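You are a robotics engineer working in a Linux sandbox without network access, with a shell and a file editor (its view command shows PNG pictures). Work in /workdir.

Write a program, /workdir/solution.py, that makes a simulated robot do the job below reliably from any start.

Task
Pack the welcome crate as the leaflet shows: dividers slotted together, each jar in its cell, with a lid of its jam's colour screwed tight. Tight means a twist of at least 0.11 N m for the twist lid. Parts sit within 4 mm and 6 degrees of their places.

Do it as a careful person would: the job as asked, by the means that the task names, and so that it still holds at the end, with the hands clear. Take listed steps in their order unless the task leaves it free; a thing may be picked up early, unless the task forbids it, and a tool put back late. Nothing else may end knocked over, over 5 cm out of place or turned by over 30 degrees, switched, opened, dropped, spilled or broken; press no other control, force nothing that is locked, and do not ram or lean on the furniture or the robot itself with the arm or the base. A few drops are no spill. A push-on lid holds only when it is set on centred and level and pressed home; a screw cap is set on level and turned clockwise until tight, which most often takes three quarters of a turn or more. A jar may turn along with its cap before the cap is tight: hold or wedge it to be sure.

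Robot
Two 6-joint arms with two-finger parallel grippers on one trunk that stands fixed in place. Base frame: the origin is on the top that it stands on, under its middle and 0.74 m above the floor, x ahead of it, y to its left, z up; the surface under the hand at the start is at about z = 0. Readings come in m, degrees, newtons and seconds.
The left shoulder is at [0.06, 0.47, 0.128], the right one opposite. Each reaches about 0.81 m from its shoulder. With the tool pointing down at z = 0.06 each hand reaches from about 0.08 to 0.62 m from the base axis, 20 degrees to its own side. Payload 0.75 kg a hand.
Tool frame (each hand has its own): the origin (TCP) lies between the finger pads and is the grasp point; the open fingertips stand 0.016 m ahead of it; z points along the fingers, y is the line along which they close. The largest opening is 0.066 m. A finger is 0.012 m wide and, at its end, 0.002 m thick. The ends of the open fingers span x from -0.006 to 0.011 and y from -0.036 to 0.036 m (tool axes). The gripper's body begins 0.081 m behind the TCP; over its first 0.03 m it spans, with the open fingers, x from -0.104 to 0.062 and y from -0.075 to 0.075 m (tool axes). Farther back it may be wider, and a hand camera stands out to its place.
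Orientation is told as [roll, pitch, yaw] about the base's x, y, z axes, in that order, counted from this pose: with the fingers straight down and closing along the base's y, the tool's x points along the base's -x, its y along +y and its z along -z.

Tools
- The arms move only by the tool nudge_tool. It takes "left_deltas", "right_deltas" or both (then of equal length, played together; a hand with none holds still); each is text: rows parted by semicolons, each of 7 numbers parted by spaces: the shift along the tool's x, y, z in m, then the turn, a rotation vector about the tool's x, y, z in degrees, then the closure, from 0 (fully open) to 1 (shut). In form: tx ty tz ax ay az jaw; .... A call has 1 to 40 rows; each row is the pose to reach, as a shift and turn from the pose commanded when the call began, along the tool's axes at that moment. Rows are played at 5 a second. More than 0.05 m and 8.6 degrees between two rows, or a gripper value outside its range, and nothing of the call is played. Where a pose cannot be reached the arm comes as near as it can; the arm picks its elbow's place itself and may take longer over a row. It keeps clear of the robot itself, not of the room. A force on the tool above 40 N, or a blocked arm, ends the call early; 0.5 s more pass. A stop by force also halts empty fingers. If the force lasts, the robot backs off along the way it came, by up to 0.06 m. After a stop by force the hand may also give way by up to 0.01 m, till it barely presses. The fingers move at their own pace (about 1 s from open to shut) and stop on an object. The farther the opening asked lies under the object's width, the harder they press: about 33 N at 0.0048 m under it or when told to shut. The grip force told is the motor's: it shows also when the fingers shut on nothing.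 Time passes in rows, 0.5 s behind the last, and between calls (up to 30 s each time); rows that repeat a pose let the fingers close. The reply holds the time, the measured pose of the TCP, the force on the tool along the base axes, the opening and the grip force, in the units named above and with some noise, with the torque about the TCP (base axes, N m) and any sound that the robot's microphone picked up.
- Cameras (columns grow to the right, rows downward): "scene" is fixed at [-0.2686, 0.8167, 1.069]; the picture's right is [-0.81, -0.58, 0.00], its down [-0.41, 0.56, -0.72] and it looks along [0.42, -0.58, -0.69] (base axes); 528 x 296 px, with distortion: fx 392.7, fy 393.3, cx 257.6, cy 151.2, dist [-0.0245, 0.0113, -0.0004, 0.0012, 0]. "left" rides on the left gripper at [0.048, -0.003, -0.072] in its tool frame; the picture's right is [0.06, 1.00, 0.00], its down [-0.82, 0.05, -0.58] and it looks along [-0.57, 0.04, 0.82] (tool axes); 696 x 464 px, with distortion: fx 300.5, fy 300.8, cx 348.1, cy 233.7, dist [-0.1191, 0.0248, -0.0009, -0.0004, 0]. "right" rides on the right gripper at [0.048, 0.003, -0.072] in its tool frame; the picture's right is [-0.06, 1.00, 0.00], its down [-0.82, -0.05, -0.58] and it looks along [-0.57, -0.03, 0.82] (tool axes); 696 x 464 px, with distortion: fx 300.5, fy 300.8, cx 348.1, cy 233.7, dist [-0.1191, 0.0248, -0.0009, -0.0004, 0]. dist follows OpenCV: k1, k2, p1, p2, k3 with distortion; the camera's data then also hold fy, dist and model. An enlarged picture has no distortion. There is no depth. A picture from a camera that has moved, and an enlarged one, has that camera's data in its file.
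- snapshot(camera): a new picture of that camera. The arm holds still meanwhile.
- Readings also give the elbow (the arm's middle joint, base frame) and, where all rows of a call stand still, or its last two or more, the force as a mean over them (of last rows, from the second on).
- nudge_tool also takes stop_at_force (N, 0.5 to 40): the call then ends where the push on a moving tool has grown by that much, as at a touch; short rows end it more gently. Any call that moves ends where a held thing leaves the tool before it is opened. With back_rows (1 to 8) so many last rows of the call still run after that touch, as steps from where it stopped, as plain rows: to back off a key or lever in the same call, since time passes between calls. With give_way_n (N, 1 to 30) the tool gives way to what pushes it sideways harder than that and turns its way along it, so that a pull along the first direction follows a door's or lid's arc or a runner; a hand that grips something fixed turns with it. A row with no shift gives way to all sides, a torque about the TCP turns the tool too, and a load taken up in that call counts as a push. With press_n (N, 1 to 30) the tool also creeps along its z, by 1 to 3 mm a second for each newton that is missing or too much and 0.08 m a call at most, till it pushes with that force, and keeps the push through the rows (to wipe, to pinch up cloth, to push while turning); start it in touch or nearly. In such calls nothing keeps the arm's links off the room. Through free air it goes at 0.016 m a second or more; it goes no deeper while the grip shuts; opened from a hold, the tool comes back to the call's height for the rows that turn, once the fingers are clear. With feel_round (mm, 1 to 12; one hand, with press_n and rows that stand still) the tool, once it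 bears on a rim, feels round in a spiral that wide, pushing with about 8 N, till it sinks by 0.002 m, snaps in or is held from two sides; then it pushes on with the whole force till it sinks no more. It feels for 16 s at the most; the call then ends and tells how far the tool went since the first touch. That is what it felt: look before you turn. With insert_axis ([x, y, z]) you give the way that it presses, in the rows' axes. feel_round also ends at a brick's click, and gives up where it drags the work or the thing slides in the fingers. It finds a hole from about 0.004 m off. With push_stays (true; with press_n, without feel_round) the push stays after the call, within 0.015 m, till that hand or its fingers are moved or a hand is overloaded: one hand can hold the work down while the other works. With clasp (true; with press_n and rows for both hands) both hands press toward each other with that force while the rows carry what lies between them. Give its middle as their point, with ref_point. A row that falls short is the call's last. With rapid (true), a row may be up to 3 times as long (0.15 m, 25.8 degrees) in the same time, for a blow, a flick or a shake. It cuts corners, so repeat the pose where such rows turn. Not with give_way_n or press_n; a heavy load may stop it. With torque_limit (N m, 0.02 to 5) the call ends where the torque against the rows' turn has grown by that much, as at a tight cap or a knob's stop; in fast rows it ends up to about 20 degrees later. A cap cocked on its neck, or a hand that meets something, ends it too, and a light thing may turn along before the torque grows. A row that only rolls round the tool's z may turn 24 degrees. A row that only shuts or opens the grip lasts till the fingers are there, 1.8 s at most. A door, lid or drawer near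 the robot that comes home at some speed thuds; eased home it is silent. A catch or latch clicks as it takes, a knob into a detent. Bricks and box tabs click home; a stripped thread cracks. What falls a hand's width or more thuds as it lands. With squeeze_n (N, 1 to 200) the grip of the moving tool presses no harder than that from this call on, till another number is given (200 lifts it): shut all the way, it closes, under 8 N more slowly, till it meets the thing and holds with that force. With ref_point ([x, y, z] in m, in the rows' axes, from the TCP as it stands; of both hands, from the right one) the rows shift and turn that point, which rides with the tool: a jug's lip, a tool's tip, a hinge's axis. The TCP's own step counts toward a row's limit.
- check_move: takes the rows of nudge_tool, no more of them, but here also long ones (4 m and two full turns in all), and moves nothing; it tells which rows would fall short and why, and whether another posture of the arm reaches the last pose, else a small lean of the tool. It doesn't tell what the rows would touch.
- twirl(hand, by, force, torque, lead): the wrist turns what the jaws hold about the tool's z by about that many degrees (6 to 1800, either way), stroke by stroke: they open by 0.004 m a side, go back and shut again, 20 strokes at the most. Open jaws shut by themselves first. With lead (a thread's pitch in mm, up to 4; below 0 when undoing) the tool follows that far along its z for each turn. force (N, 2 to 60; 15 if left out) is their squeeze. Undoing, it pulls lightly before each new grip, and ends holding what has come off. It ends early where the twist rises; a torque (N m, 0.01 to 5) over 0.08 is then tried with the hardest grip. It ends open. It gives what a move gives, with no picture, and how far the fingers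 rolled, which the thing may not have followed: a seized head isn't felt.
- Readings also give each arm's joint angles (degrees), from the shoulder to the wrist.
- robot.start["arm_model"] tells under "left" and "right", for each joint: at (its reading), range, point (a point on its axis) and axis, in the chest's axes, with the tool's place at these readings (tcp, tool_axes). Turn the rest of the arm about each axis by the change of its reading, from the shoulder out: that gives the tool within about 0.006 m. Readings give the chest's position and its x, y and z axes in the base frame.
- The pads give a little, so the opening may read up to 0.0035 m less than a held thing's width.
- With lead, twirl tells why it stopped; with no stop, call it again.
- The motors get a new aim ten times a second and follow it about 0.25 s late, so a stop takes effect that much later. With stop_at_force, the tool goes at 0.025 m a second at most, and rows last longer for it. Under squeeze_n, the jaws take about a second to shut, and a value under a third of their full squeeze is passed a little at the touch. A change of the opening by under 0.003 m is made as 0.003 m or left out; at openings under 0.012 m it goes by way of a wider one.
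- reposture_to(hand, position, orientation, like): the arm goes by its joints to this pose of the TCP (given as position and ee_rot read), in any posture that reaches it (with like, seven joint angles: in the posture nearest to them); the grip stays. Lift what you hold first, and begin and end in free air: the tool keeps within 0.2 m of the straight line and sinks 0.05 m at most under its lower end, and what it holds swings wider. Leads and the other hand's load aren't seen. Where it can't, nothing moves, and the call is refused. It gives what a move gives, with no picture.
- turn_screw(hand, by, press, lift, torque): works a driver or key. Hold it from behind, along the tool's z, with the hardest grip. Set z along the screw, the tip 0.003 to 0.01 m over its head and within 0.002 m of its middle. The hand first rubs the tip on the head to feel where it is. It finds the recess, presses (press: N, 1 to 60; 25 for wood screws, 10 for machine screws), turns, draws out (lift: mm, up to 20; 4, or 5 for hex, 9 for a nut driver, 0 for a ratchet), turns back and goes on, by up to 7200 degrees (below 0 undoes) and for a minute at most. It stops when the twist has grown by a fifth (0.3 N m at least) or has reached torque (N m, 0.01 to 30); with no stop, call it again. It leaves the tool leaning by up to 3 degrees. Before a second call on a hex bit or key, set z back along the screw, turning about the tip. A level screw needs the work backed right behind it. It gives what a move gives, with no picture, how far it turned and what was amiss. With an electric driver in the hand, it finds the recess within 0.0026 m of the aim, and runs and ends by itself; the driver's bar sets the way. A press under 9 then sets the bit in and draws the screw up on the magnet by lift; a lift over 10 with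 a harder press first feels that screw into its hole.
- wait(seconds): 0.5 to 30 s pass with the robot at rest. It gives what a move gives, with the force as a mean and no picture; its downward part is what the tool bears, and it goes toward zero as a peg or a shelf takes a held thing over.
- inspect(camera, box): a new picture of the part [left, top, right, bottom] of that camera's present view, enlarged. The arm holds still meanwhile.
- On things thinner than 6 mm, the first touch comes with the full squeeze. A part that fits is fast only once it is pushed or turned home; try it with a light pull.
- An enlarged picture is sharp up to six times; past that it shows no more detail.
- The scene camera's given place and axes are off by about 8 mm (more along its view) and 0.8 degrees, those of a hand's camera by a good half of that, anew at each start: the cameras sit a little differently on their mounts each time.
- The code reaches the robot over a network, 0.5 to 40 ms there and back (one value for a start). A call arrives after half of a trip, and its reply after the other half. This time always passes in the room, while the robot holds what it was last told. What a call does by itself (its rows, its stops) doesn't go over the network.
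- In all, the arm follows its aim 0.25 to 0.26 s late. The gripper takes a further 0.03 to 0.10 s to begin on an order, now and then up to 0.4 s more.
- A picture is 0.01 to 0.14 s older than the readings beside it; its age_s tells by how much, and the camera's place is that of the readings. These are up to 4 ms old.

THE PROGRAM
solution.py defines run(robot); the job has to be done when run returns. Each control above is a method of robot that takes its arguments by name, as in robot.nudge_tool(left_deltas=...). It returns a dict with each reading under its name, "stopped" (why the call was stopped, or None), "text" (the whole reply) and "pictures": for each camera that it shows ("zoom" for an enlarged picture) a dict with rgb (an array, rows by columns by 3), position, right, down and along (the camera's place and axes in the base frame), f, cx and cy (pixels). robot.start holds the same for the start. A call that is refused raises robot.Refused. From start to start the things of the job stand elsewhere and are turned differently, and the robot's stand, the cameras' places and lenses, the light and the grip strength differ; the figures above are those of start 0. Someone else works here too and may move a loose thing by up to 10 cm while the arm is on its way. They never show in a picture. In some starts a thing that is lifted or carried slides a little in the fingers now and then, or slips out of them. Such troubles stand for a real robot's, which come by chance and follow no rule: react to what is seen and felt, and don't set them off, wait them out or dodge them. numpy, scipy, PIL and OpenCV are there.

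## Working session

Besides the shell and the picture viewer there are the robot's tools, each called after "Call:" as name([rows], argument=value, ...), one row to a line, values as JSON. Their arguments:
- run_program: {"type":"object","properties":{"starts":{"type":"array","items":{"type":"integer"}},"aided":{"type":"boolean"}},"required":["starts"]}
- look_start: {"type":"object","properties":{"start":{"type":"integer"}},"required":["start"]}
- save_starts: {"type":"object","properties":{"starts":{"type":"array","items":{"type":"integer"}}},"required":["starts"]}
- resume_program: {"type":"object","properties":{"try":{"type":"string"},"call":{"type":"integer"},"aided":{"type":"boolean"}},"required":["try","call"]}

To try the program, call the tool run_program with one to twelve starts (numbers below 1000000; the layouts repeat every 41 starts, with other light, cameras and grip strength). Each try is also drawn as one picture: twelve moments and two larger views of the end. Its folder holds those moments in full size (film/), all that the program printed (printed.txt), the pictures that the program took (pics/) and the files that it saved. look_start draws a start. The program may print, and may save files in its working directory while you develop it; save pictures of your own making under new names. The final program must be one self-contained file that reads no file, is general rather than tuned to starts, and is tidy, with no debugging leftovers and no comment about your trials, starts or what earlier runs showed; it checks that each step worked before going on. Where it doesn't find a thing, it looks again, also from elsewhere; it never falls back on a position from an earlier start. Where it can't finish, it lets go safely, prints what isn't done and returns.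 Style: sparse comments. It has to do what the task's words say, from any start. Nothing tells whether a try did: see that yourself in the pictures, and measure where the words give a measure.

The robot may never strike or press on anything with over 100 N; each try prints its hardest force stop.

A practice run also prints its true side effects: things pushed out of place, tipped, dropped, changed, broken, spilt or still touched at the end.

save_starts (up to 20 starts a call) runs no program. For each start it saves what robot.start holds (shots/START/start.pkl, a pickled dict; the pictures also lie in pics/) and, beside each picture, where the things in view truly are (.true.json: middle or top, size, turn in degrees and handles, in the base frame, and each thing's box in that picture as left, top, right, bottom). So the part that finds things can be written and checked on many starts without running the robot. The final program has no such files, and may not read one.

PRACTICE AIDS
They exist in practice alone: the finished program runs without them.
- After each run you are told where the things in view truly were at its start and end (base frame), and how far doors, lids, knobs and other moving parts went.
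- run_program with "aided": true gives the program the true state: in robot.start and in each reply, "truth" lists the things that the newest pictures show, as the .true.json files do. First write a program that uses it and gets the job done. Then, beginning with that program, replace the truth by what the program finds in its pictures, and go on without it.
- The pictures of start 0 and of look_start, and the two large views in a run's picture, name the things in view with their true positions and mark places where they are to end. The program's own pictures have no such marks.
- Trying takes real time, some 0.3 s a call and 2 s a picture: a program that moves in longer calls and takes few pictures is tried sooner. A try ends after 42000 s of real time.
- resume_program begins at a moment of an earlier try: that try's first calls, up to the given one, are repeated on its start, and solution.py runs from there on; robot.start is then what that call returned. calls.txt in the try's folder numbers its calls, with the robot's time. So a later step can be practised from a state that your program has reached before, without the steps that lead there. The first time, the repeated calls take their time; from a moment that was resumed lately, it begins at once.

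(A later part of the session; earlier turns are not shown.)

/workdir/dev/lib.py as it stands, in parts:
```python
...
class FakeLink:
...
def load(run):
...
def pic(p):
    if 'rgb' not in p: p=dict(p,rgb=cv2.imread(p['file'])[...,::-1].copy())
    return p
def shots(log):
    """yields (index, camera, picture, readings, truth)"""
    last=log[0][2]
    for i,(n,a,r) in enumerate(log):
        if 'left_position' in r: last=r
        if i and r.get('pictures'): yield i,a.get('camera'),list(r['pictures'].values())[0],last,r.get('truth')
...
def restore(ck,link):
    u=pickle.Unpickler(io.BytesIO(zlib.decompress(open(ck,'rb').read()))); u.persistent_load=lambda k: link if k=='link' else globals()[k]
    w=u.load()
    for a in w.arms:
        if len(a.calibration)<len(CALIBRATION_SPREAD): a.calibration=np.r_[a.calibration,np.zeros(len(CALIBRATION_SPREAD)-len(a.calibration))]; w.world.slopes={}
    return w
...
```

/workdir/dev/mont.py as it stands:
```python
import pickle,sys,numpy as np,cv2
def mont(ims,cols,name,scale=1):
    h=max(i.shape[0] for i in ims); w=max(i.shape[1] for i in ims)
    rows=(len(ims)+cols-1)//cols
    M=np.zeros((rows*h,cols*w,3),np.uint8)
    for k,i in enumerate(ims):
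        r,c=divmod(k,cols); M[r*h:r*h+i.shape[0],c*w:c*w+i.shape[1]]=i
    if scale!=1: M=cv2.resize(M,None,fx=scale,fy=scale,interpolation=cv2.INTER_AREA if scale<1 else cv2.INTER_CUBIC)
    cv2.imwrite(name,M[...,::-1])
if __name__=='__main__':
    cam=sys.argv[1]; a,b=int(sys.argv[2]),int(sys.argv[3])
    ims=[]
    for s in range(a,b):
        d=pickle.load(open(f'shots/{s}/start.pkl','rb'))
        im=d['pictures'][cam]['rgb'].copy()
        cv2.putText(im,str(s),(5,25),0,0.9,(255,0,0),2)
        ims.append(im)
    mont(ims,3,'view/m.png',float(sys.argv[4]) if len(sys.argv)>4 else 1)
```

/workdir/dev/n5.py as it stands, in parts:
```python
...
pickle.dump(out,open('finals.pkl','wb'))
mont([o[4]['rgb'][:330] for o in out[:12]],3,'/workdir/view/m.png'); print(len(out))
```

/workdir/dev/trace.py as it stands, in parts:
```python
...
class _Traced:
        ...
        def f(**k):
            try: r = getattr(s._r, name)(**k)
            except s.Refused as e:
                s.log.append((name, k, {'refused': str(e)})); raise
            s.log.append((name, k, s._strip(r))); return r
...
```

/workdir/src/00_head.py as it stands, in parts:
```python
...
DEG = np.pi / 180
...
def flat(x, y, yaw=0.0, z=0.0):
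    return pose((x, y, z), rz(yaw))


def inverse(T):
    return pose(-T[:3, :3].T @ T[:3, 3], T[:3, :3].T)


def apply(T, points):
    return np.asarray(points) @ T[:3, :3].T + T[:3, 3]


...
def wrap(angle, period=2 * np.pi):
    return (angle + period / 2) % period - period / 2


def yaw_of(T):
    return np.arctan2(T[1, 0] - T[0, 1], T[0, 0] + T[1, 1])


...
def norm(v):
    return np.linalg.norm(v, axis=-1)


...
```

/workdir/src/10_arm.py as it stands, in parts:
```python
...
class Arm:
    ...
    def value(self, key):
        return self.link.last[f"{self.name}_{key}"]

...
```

```bash
cd /workdir; grep -v "  lower" runs/039_start555/notes.txt | cut -c1-170 | head -70
```

```text
[44] leaflet 0.9346262 [0.66 0.06] [array([-0.03,  0.19]), array([-0.31,  0.01])]
[44] ===== long divider t 73.0
[44] stage [0.18 0.02 0.  ] -50.13198724044576 [1049.83] ('left', array([ 0.25, -0.01]), np.float64(-50.13198724044576), 0)
[49] measure crate 1.00 0.39 [-0.92 -0.07 -0.24] 0.16129781458211315 doubt [0.22 0.41 0.08]
[53] measure crate 1.00 0.28 [-0.45  0.01  0.13] 0.11556678447684411 doubt [0.4  0.59 0.07]
[61] grab crate left 0 [-0.19 -0.49  0.12] width 7.6
[68] measure crate 1.00 0.85 [ 0.07 -0.93  0.52] 0.20441766242926507 doubt [0.09 0.09 0.05]
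[74] measure rack 0.85 0.73 [ 0.93 -1.32  0.21] -0.1052463049441251 doubt [0.14 0.14 0.05]
[78] measure rack 0.89 0.66 [ 0.35  0.13 -0.18] -0.043469718484723974 doubt [0.11 0.1  0.04]
[86] grab divider right 0 [ 0.1   0.33 -0.55] width 5.1
[90] measure crate 1.00 0.34 [0.5  0.38 0.31] 0.02240720562185121 doubt [5.09 6.17 0.09]
[93] measure crate 0.97 0.67 [ 1.05 -0.8  -0.05] -0.043867512642596015 doubt [0.08 0.08 0.05]
[110]   rub [0.23 0.33 0.03] F [-0.2, -1.2, 6.1]
[111]   rub [ 0.2  -0.2  -0.01] F [2.0, 2.6, 8.5]
[112]   rub [ 0.21 -0.22 -0.03] F [5.1, 8.3, 10.0]
[113]   rub [ 0.27 -0.01  0.12] F [4.3, 13.3, 12.7]
[114] TROUBLE long divider the divider did not go home
[114] ===== long divider t 193.5
[118] measure crate 1.00 0.20 [ 1.48  1.23 -0.03] -0.08663093858597223 doubt [5.15 6.19 0.21]
[121] measure crate 0.94 0.68 [-0.69  2.93  0.28] -0.024804354924173454 doubt [0.08 0.08 0.05]
[127] rests 13.173597575941159
[132] measure crate 1.00 0.34 [0.98 0.76 0.35] 0.08219702355716371 doubt [5.08 6.18 0.09]
[135] measure crate 0.96 0.68 [-0.9   2.62  0.35] 0.030375195756760818 doubt [0.08 0.08 0.05]
[151]   rub [ 0.48  0.63 -0.07] F [-1.5, -1.2, 3.9]
[152]   rub [-0.04 -0.59 -0.27] F [0.1, 0.4, 5.1]
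[153]   rub [-0.1  -0.53 -0.27] F [-1.7, -0.4, 5.9]
[154]   rub [ 0.03 -0.38 -0.31] F [-3.2, -9.7, 3.8]
[155] TROUBLE long divider the divider did not go home
[155] ===== long divider t 251.8
[158] measure crate 1.00 0.19 [ 1.18  0.95 -0.02] 0.2234327304965215 doubt [5.12 6.22 0.22]
[161] measure crate 0.94 0.68 [-1.23  4.87  0.64] 0.15752165182105637 doubt [0.08 0.08 0.05]
[166] rests 18.799242571063317
[171] measure crate 1.00 0.34 [0.1  0.03 0.66] 0.08339361762613372 doubt [5.06 6.19 0.09]
[174] measure crate 0.97 0.68 [-0.06 -0.27  0.4 ] -0.02350311784022075 doubt [0.08 0.08 0.05]
[185]   rub [1.85 1.7  0.18] F [4.2, 9.6, 10.2]
[186]   rub [1.65 0.09 0.34] F [-2.7, -6.6, 5.9]
[187]   rub [ 1.41 -0.25  0.35] F [3.2, 4.0, 9.5]
[188]   rub [1.54 0.68 0.5 ] F [2.9, 7.4, 9.8]
[189] TROUBLE long divider the divider did not go home
[189] ===== long divider t 304.1
[193] measure crate 1.00 0.20 [ 0.18  0.14 -0.  ] -0.057411572180178116 doubt [5.12 6.2  0.2 ]
[196] measure crate 0.94 0.68 [-1.26  1.03  0.37] 0.050071122388115195 doubt [0.08 0.08 0.05]
[201] rests 18.744514618850445
[206] measure crate 1.00 0.33 [-0.4  -0.33  0.43] -0.022261950043522813 doubt [5.08 6.18 0.09]
[207] CUT ['stopped in row 3 (right hand): the held thing left the tool; the commanded pose is now the measured one'] [254.35 -16.6  148.25]
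[207] TROUBLE long divider it slipped out of the fingers
[207] ===== long divider t 337.1
[212] dropped 0.29411764705882354 1.0 [ 3.15  0.47  0.02 -0.    0.   -0.02]
[215] dropped 0.29411764705882354 1.0 [ 5.92  0.86 -0.01 -0.    0.    0.11]
[215] TROUBLE long divider a divider has been dropped
[215] ===== long divider t 354.3
[218] dropped 0.29411764705882354 1.0 [ 2.95  0.44  0.02 -0.    0.   -0.08]
[221] dropped 0.29411764705882354 1.0 [ 5.6   0.84 -0.01 -0.    0.   -0.06]
[221] TROUBLE long divider a divider has been dropped
[221] ===== long divider t 373.0
[224] dropped 0.29411764705882354 1.0 [ 2.92  0.43  0.02 -0.    0.    0.05]
[227] dropped 0.2 1.0 [ 7.9  -6.98 -0.07 -0.    0.01 -1.85]
[227] TROUBLE long divider a divider has been dropped
[227] ===== long divider t 391.6
[230] dropped 0.29411764705882354 1.0 [ 3.12  0.46  0.02 -0.    0.   -0.03]
[233] dropped 0.21176470588235294 1.0 [ 7.8  -8.24 -0.08  0.    0.01 -2.31]
[233] TROUBLE long divider a divider has been dropped
[233] ===== long divider t 410.4
[236] dropped 0.2823529411764706 1.0 [ 3.    0.44  0.02 -0.    0.   -0.06]
[239] dropped 0.29411764705882354 1.0 [ 5.62  3.74  0.01 -0.    0.   -0.12]
[239] TROUBLE long divider a divider has been dropped
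[239] ===== long divider t 429.1
[242] dropped 0.29411764705882354 1.0 [ 2.29  6.79 -0.03  0.    0.   -0.08]
[245] dropped 0.32941176470588235 1.0 [ 10.55 -28.73  -0.26  -0.     0.01  -0.47]
[245] TROUBLE long divider a divider has been dropped
```

```bash
cd /workdir && cat > dev/v1.py <<'E'
from lib import *
# true divider pose in crate frame over calls: run from to which(long/short)
run=sys.argv[1]; a,b=map(int,sys.argv[2:4]); log=load(run); L=FakeLink(log[0][2])
cks=sorted(glob.glob(f'/workdir/runs/{run}/ck*.ck'),key=lambda f:int(f.split('ck')[-2][:-1]))
w=restore([c for c in cks if int(c.split('ck')[-2][:-1])>=a][0],L); arm=w.arms[sys.argv[5]=='r']; C=None; before=''
for i,(n,k,r) in enumerate(log[:b+1]):
    if 'left_position' in r: L.last=r
    tr=r.get('truth') or []
    c=[t for t in tr if 'crate' in t['name']]
    if c: C=flat(*c[0]['centre'][:2],c[0]['yaw']*DEG)
    if i<a or n!='nudge_tool': continue
    H=arm.hand; D=sorted([t for t in tr if sys.argv[4] in t['name']],key=lambda t:norm(t['centre']-H[:3,3]))
    s=''
    if D: d=D[0]; s='div %s yaw %.0f tilt %s z %s'%(np.round(apply(inverse(C),d['centre'])*1e3),wrap(d['yaw']*DEG-yaw_of(C),np.pi/2)/DEG,d['tilt'],np.round(np.array(d['foot_top_z'])*1e3))
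    if s!=before: print(i,'crate',np.round(C[:2,3]*1e3),'tip',np.round(apply(inverse(C)@H,(0.002,0,.012))*1e3),s,'F',np.round(C[:3,:3].T@arm.value('force')))
    before=s
E
cd dev; python v1.py 039_start555 86 166 long r
```

```text
87 crate [252.  -4.] tip [369.  43.  79.] div [365.  50.  78.] yaw -31 tilt 1 z [59. 97.] F [-0.  1. -8.]
88 crate [252.  -4.] tip [  6.  -2. 101.] div [ 3. -1. 85.] yaw 0 tilt 1 z [ 65. 105.] F [-1.  2.  5.]
91 crate [252.  -4.] tip [  5. -29. 187.] div [  3. -27. 171.] yaw 0 tilt 1 z [151. 191.] F [ 3. -4. -4.]
94 crate [252.  -4.] tip [ 4. -3. 99.] div [ 2. -2. 83.] yaw 0 tilt 1 z [ 63. 103.] F [-2.  2.  5.]
95 crate [252.  -4.] tip [ 1. -3. 86.] div [-3. -2. 70.] yaw 0 tilt 5 z [44. 97.] F [-10.  18.   0.]
96 crate [252.  -4.] tip [ 0. -3. 86.] div [-3. -1. 71.] yaw 0 tilt 5 z [44. 98.] F [  6. -13.  -1.]
97 crate [252.  -4.] tip [ 1. -1. 84.] div [-2.  1. 68.] yaw 0 tilt 5 z [41. 96.] F [  7. -17.  -3.]
98 crate [252.  -4.] tip [ 3. -5. 86.] div [-0. -4. 70.] yaw 0 tilt 5 z [44. 97.] F [-9. 18.  1.]
99 crate [252.  -4.] tip [ 1. -4. 85.] div [-3. -2. 70.] yaw 0 tilt 5 z [43. 97.] F [  7. -15.  -2.]
100 crate [252.  -4.] tip [ 1. -1. 88.] div [-3.  1. 73.] yaw 0 tilt 5 z [ 46. 100.] F [  6. -13.  -4.]
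101 crate [252.  -4.] tip [ 1. -3. 85.] div [-3. -1. 70.] yaw 0 tilt 5 z [43. 97.] F [-1.  2.  6.]
102 crate [252.  -5.] tip [ 0. -1. 72.] div [-4. -0. 56.] yaw 1 tilt 6 z [29. 84.] F [-0.  2.  6.]
103 crate [252.  -5.] tip [ 5. -1. 71.] div [ 1.  1. 56.] yaw 0 tilt 7 z [26. 85.] F [-10.  18.  -1.]
104 crate [253.  -5.] tip [ 4. -2. 66.] div [ 1. -1. 51.] yaw -1 tilt 4 z [26. 76.] F [  7. -16.  -3.]
105 crate [253.  -5.] tip [ 4. -2. 61.] div [ 1. -1. 45.] yaw 0 tilt 1 z [25. 66.] F [  8. -14.  -2.]
106 crate [253.  -5.] tip [ 3. -2. 53.] div [ 1. -1. 37.] yaw 0 tilt 1 z [17. 58.] F [-1.  2.  5.]
107 crate [253.  -6.] tip [ 3. -2. 45.] div [ 0.  0. 29.] yaw 0 tilt 1 z [ 9. 50.] F [-1.  3.  6.]
108 crate [253.  -6.] tip [ 3. -2. 40.] div [ 1. -1. 25.] yaw 0 tilt 0 z [ 6. 44.] F [-3.  6. 14.]
114 crate [253.  -8.] tip [  2.  -0. 102.] div [-1.  1. 86.] yaw 0 tilt 0 z [ 67. 106.] F [-1.  1. -7.]
115 crate [253.  -8.] tip [ -0.  62. 101.] div [-4. 64. 85.] yaw 0 tilt 0 z [ 66. 104.] F [-14.  28.   4.]
119 crate [253.  -8.] tip [ -0. -27. 187.] div [ -3. -25. 171.] yaw 1 tilt 0 z [152. 191.] F [-1.  1. -2.]
122 crate [253.  -8.] tip [  0.  61. 102.] div [-3. 63. 86.] yaw 0 tilt 1 z [ 67. 106.] F [-14.  29.   4.]
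123 crate [253.  -8.] tip [ 3. 60. 89.] div [-1. 61. 74.] yaw 1 tilt 0 z [54. 93.] F [-13.  28.   3.]
124 crate [253.  -8.] tip [ 3. 60. 80.] div [-1. 61. 65.] yaw 1 tilt 0 z [46. 84.] F [-9. 18.  4.]
126 crate [253.  -8.] tip [ 2. 61. 80.] div [-1. 62. 65.] yaw 0 tilt 0 z [46. 84.] F [  9. -19.   3.]
128 crate [253.  -8.] tip [  3.  60. 108.] div [-1. 62. 93.] yaw 0 tilt 0 z [ 74. 112.] F [ 11. -23.  -6.]
129 crate [253.  -8.] tip [  0.  -1. 101.] div [-1. -0. 86.] yaw 0 tilt 0 z [ 67. 105.] F [-0.  2.  5.]
133 crate [253.  -8.] tip [ -1. -28. 186.] div [ -3. -26. 170.] yaw 0 tilt 0 z [151. 189.] F [-5. 10.  2.]
136 crate [253.  -8.] tip [  1.  -4. 100.] div [-1. -2. 85.] yaw 1 tilt 1 z [ 66. 104.] F [-1.  1.  6.]
137 crate [253.  -8.] tip [ 1. -3. 87.] div [-3. -2. 72.] yaw 0 tilt 6 z [ 44. 100.] F [-8. 18.  0.]
138 crate [253.  -8.] tip [ 1. -2. 85.] div [-3. -0. 70.] yaw 0 tilt 6 z [42. 98.] F [  7. -13.  -2.]
139 crate [253.  -8.] tip [-1.  0. 89.] div [-5.  2. 74.] yaw 0 tilt 6 z [ 46. 102.] F [  7. -15.  -4.]
140 crate [253.  -8.] tip [-0. -3. 84.] div [-4. -2. 68.] yaw 0 tilt 6 z [41. 96.] F [-6. 14.  2.]
141 crate [253.  -8.] tip [-0. -1. 87.] div [-4.  0. 72.] yaw 0 tilt 6 z [44. 99.] F [-4.  8. -4.]
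142 crate [252.  -8.] tip [ 2. -2. 70.] div [-2. -1. 55.] yaw 1 tilt 6 z [26. 84.] F [-0.  3.  6.]
143 crate [253.  -9.] tip [ 5. -2. 70.] div [ 1. -1. 55.] yaw 1 tilt 8 z [24. 86.] F [-8. 16. -4.]
144 crate [254. -10.] tip [ 4. -3. 66.] div [ 0. -1. 51.] yaw 1 tilt 5 z [24. 79.] F [  9. -15.  -2.]
145 crate [254. -10.] tip [ 3. -2. 61.] div [ 0.  0. 46.] yaw 0 tilt 2 z [23. 68.] F [  7. -12.  -0.]
146 crate [254. -10.] tip [ 2. -2. 52.] div [-1. -1. 37.] yaw 0 tilt 2 z [14. 59.] F [-1.  2.  5.]
147 crate [253. -10.] tip [ 3. -2. 44.] div [ 1. -1. 29.] yaw 0 tilt 2 z [ 6. 51.] F [-2.  2.  6.]
148 crate [253. -10.] tip [ 2. -1. 40.] div [ 0.  0. 25.] yaw 0 tilt 0 z [ 6. 44.] F [-4.  4. 14.]
149 crate [254.  -9.] tip [ 2. -1. 39.] div [-0.  0. 25.] yaw 0 tilt 0 z [ 6. 44.] F [-3.  5. 21.]
152 crate [254. -10.] tip [ 1. -2. 40.] div [ 0.  0. 25.] yaw 0 tilt 0 z [ 6. 44.] F [-0.  0.  5.]
155 crate [253. -10.] tip [  2.  -1. 104.] div [-1.  1. 86.] yaw 0 tilt 0 z [ 67. 106.] F [-0.  1. -7.]
156 crate [253. -10.] tip [ -2.  62. 101.] div [-6. 63. 84.] yaw 1 tilt 0 z [ 65. 104.] F [-13.  29.   4.]
159 crate [253. -10.] tip [ -2. -27. 187.] div [ -5. -25. 170.] yaw 0 tilt 0 z [151. 189.] F [-1.  2. -2.]
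162 crate [253. -10.] tip [ -2.  61. 101.] div [-5. 63. 79.] yaw 1 tilt 0 z [60. 99.] F [-14.  28.   4.]
163 crate [253. -10.] tip [ 4. 60. 88.] div [ 1. 62. 66.] yaw 0 tilt 0 z [47. 86.] F [-11.  26.   2.]
164 crate [253. -10.] tip [ 4. 61. 86.] div [ 1. 62. 65.] yaw 0 tilt 0 z [46. 84.] F [-9. 20.  8.]
165 crate [253. -10.] tip [ 3. 62. 86.] div [ 0. 64. 65.] yaw 0 tilt 1 z [46. 84.] F [ 10. -22.   2.]
166 crate [253. -10.] tip [ 3. 61. 86.] div [-1. 63. 65.] yaw 0 tilt 0 z [46. 84.] F [-9. 18. 14.]
```

```bash
cd /workdir && grep -v "  lower\|  rub\|measure crate" runs/039_start554/notes.txt | cut -c1-150 | head -32; grep -n "grab divider" runs/039_start554/notes.txt | tail -1
```

```text
[44] leaflet 0.8477862 [0.56 0.16] [array([-0.21, -0.24]), array([0.2 , 0.03])]
[44] ===== long divider t 71.6
[48] search right [ 0.31 -0.72  0.25] 10.299609088977903
[52] search right [ 0.4  -0.81  0.25] 5.79844773667628
[57] search left [0.48 0.71 0.25] 4.877935371625334
[61] search left [0.23 0.64 0.25] 2.0934412456064417
[66] search right [ 0.48 -0.71  0.25] 2.0214001450858543
[71] search left [0.06 0.23 0.25] 1.7572220576635231
[71] stage [ 0.2  -0.04  0.  ] -12.35436451733232 [43.67] ('left', array([ 0.25, -0.04]), np.float64(-12.354364517332321), 0)
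[84] grab crate left 0 [-0.07 -0.07  0.36] width 7.4
[98] measure rack 0.91 0.68 [ 0.65 -0.27 -0.1 ] -0.005543985388955757 doubt [0.15 0.15 0.05]
[102] measure rack 0.90 0.61 [ 0.48 -1.3  -0.34] 0.028432746952518732 doubt [0.1  0.12 0.04]
[111] grab divider right 0 [0.68 1.07 1.02] width 5.0
[132] seat [-2.57 -0.19  4.49] F [1.0, 4.8, 15.1]
[135] ===== checking the last part t 254.8
[138] divider top 0.8026315789473685 [-0.04 -0.19  0.05]
[138] done TRUE der(1,-1,25 y0)
[138] ===== short divider t 260.5
[142] measure rack 1.00 0.62 [ 1.68 -0.07 -1.5 ] 0.0907634660480669 doubt [0.15 0.28 0.08]
[146] measure rack 1.00 0.55 [-0.05 -0.55 -0.76] 0.05100628740772472 doubt [0.13 0.27 0.07]
[152] grab divider right 0 [ 0.32 -0.34 -0.36] width 5.0
[178] seat [ 0.45 -2.13  0.74] F [1.8, 6.7, 16.1]
[181] ===== checking the last part t 312.8
[184] divider top 1.0 [ 0.51 -0.12 -0.02]
[184] done TRUE der(0,0,25 y0) der(-31,-1,25 y0)
[184] ===== short divider t 316.5
[187] measure rack 1.00 0.77 [ 0.29  0.14 -0.8 ] 0.06848306080455492 doubt [0.29 0.5  0.09]
[191] measure rack 1.00 0.72 [ 0.34 -0.62 -0.52] 0.006061463375616419 doubt [0.32 0.55 0.08]
[200] grab divider right 0 [0.91 0.55 0.25] width 5.0
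[214] TROUBLE short divider the divider did not go home
[214] ===== short divider t 358.0
[228] rests 10.942328869821674
68:[200] grab divider right 0 [0.91 0.55 0.25] width 5.0
```

```bash
cd /workdir/dev; python v1.py 039_start554 200 250 short r; sed -n '68,200p' ../runs/039_start554/notes.txt | grep "measure\|rests\|TROUB" | cut -c1-130 | head -20
```

```text
201 crate [240. -45.] tip [ 280. -236.   77.] div [ 272. -225.   54.] yaw 39 tilt 32 z [  8. 101.] F [ 2.  0. -8.]
202 crate [240. -45.] tip [ 30.  23. 100.] div [32.  5. 77.] yaw 0 tilt 31 z [ 31. 124.] F [1. 1. 5.]
206 crate [240. -45.] tip [ -1. -25. 184.] div [  0. -42. 162.] yaw 0 tilt 31 z [115. 208.] F [ 3. 13.  4.]
209 crate [240. -45.] tip [29. 21. 99.] div [31.  4. 77.] yaw 0 tilt 31 z [ 30. 123.] F [1. 2. 5.]
210 crate [240. -45.] tip [28. 24. 84.] div [30.  9. 60.] yaw 0 tilt 37 z [ 10. 110.] F [ 3. 20. -0.]
211 crate [240. -45.] tip [29. 25. 83.] div [31. 10. 59.] yaw 0 tilt 37 z [  8. 109.] F [ -1. -14.  -1.]
212 crate [240. -45.] tip [30. 26. 74.] div [31.  8. 52.] yaw 0 tilt 28 z [ 8. 96.] F [ 1.  3. 12.]
214 crate [240. -45.] tip [ 29.  27. 102.] div [31.  8. 81.] yaw 0 tilt 28 z [ 37. 125.] F [ 1.  2. -8.]
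216 crate [240. -45.] tip [-95.  24. 101.] div [-93.   2.  83.] yaw 0 tilt 20 z [ 45. 120.] F [-1.  2.  8.]
219 crate [240. -45.] tip [ -4. -27. 186.] div [ -2. -49. 167.] yaw 0 tilt 19 z [130. 205.] F [-0.  2. -2.]
223 crate [240. -45.] tip [-94.  23. 101.] div [-93.   1.  82.] yaw 0 tilt 19 z [ 45. 119.] F [-0.  5.  8.]
224 crate [237. -48.] tip [-92.  30.  90.] div [-91.   7.  75.] yaw -2 tilt 10 z [ 46. 103.] F [1. 4. 8.]
225 crate [237. -48.] tip [-92.  31.  82.] div [-91.   6.  69.] yaw -2 tilt 4 z [46. 92.] F [-1.  4.  8.]
226 crate [237. -48.] tip [-92.  30.  76.] div [-91.   4.  65.] yaw -2 tilt 0 z [46. 84.] F [-0.  8. 16.]
229 crate [237. -48.] tip [-92.  31. 105.] div [-92.   5.  94.] yaw -2 tilt 0 z [ 75. 114.] F [-0.  2. -8.]
230 crate [237. -48.] tip [ 32. -18. 109.] div [35.  6. 99.] yaw -2 tilt 0 z [ 79. 118.] F [0. 2. 5.]
233 crate [237. -48.] tip [  0. -23. 183.] div [  1. -49. 173.] yaw -2 tilt 0 z [154. 192.] F [ 2.  4. -4.]
236 crate [237. -48.] tip [ 31. -19. 109.] div [33.  5. 98.] yaw -2 tilt 1 z [ 79. 118.] F [1. 2. 6.]
237 crate [237. -48.] tip [ 29. -21.  90.] div [30.  4. 81.] yaw 0 tilt 6 z [ 57. 106.] F [ 3. 16. -1.]
238 crate [237. -48.] tip [ 29. -21.  89.] div [31.  4. 81.] yaw 0 tilt 6 z [ 57. 106.] F [-3. -8. -2.]
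239 crate [237. -48.] tip [ 30. -20.  90.] div [32.  5. 83.] yaw 0 tilt 6 z [ 58. 108.] F [ -4. -12.  -1.]
240 crate [237. -48.] tip [ 30. -22.  88.] div [31.  3. 81.] yaw 0 tilt 6 z [ 56. 105.] F [-0.  3.  2.]
241 crate [237. -48.] tip [ 30. -20.  90.] div [32.  5. 82.] yaw 0 tilt 6 z [ 58. 107.] F [ -3. -12.  -2.]
242 crate [237. -48.] tip [ 28. -20.  87.] div [30.  5. 80.] yaw 0 tilt 6 z [ 55. 104.] F [-1. -4.  2.]
243 crate [237. -48.] tip [ 30. -21.  89.] div [32.  4. 81.] yaw 0 tilt 6 z [ 56. 106.] F [ 3. 16. -1.]
244 crate [237. -48.] tip [ 29. -21.  75.] div [31.  4. 67.] yaw 0 tilt 6 z [42. 92.] F [1. 2. 6.]
245 crate [237. -48.] tip [ 29. -27.  74.] div [30. -2. 67.] yaw 0 tilt 6 z [42. 91.] F [ 2. 16. -2.]
246 crate [237. -48.] tip [ 30. -25.  73.] div [32. -1. 65.] yaw 0 tilt 3 z [42. 87.] F [ -2. -13.  -1.]
247 crate [237. -48.] tip [ 31. -24.  73.] div [33.  0. 63.] yaw 0 tilt 1 z [43. 82.] F [ -3. -15.   2.]
248 crate [238. -47.] tip [ 28. -25.  62.] div [30. -1. 54.] yaw 0 tilt 5 z [30. 79.] F [0. 2. 6.]
249 crate [238. -47.] tip [ 28. -26.  59.] div [30. -0. 51.] yaw 0 tilt 5 z [26. 75.] F [-1.  3. 16.]
250 crate [238. -46.] tip [ 29. -26.  59.] div [31. -1. 51.] yaw 0 tilt 5 z [26. 75.] F [ -5. -16.   8.]
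[205] measure crate 1.00 0.27 [ 0.11 -0.03  0.01] -0.004924158668610285 doubt [1.8  7.8  0.12]
[208] measure crate 1.00 0.61 [ 0.05 -0.01  0.1 ] -0.026424189314441585 doubt [0.08 0.07 0.05]
[214] TROUBLE short divider the divider did not go home
[218] measure crate 1.00 0.07 [ 0.72 -0.17  0.02] -0.013261059748844535 doubt [2.29 7.8  0.75]
[222] measure crate 1.00 0.61 [ 0.17 -0.42 -0.02] -0.04611864375845023 doubt [0.08 0.07 0.05]
[228] rests 10.942328869821674
[232] measure crate 1.00 0.30 [ 2.1  -0.38 -0.09] -1.8909884559731747 doubt [1.54 7.85 0.12]
[235] measure crate 1.00 0.62 [2.69 3.26 0.19] -1.9260304403591106 doubt [0.08 0.07 0.04]
[255] TROUBLE short divider the divider did not go home
[260] measure crate 1.00 0.09 [ 1.35 -0.26  0.03] -1.8439180413185032 doubt [2.03 7.86 0.56]
[263] measure crate 1.00 0.58 [ 1.56  2.09 -0.11] -2.085072817533212 doubt [0.08 0.15 0.06]
[270] rests 1.6008685517980916
[275] measure crate 1.00 0.29 [ 0.41 -0.08  0.02] 0.059400753898123035 doubt [1.51 7.86 0.12]
[278] measure crate 1.00 0.61 [-0.14 -0.04 -0.15] 0.03123714875706592 doubt [0.08 0.07 0.04]
[293] TROUBLE short divider the divider did not go home
[298] measure crate 0.88 0.10 [ 1.16 -0.26  0.02] 1.4885459931321436 doubt [2.14 7.82 0.57]
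[302] measure crate 1.00 0.61 [2.97 7.31 0.16] 1.5049542127107085 doubt [0.08 0.14 0.06]
[310] rests -2.9382958182568726
[315] measure crate 1.00 0.30 [-0.39  0.11 -0.06] 0.0466021442689222 doubt [1.72 7.81 0.12]
[318] measure crate 1.00 0.61 [-0.31 -0.56 -0.18] -0.009332202940723523 doubt [0.08 0.07 0.04]
```

```bash
cd /workdir/dev; cat > m8.py <<'E'
from lib import *
ims=[]
for run,idx in (('039_start554',(115,156,205,232,275)),('039_start555',(90,132,171,206))):
    log=load(run)
    S={i:p for i,c,p,last,tr in shots(log)}
    for i in idx:
        i=min(S,key=lambda k:abs(k-i)); im=pic(S[i])['rgb']; cv2.putText(im,f'{run[-3:]} {i}',(5,20),0,.6,(255,255,0),2); ims.append(im)
mont(ims,3,'/workdir/view/m.png')
E
python m8.py
```

```text
(no output)
```

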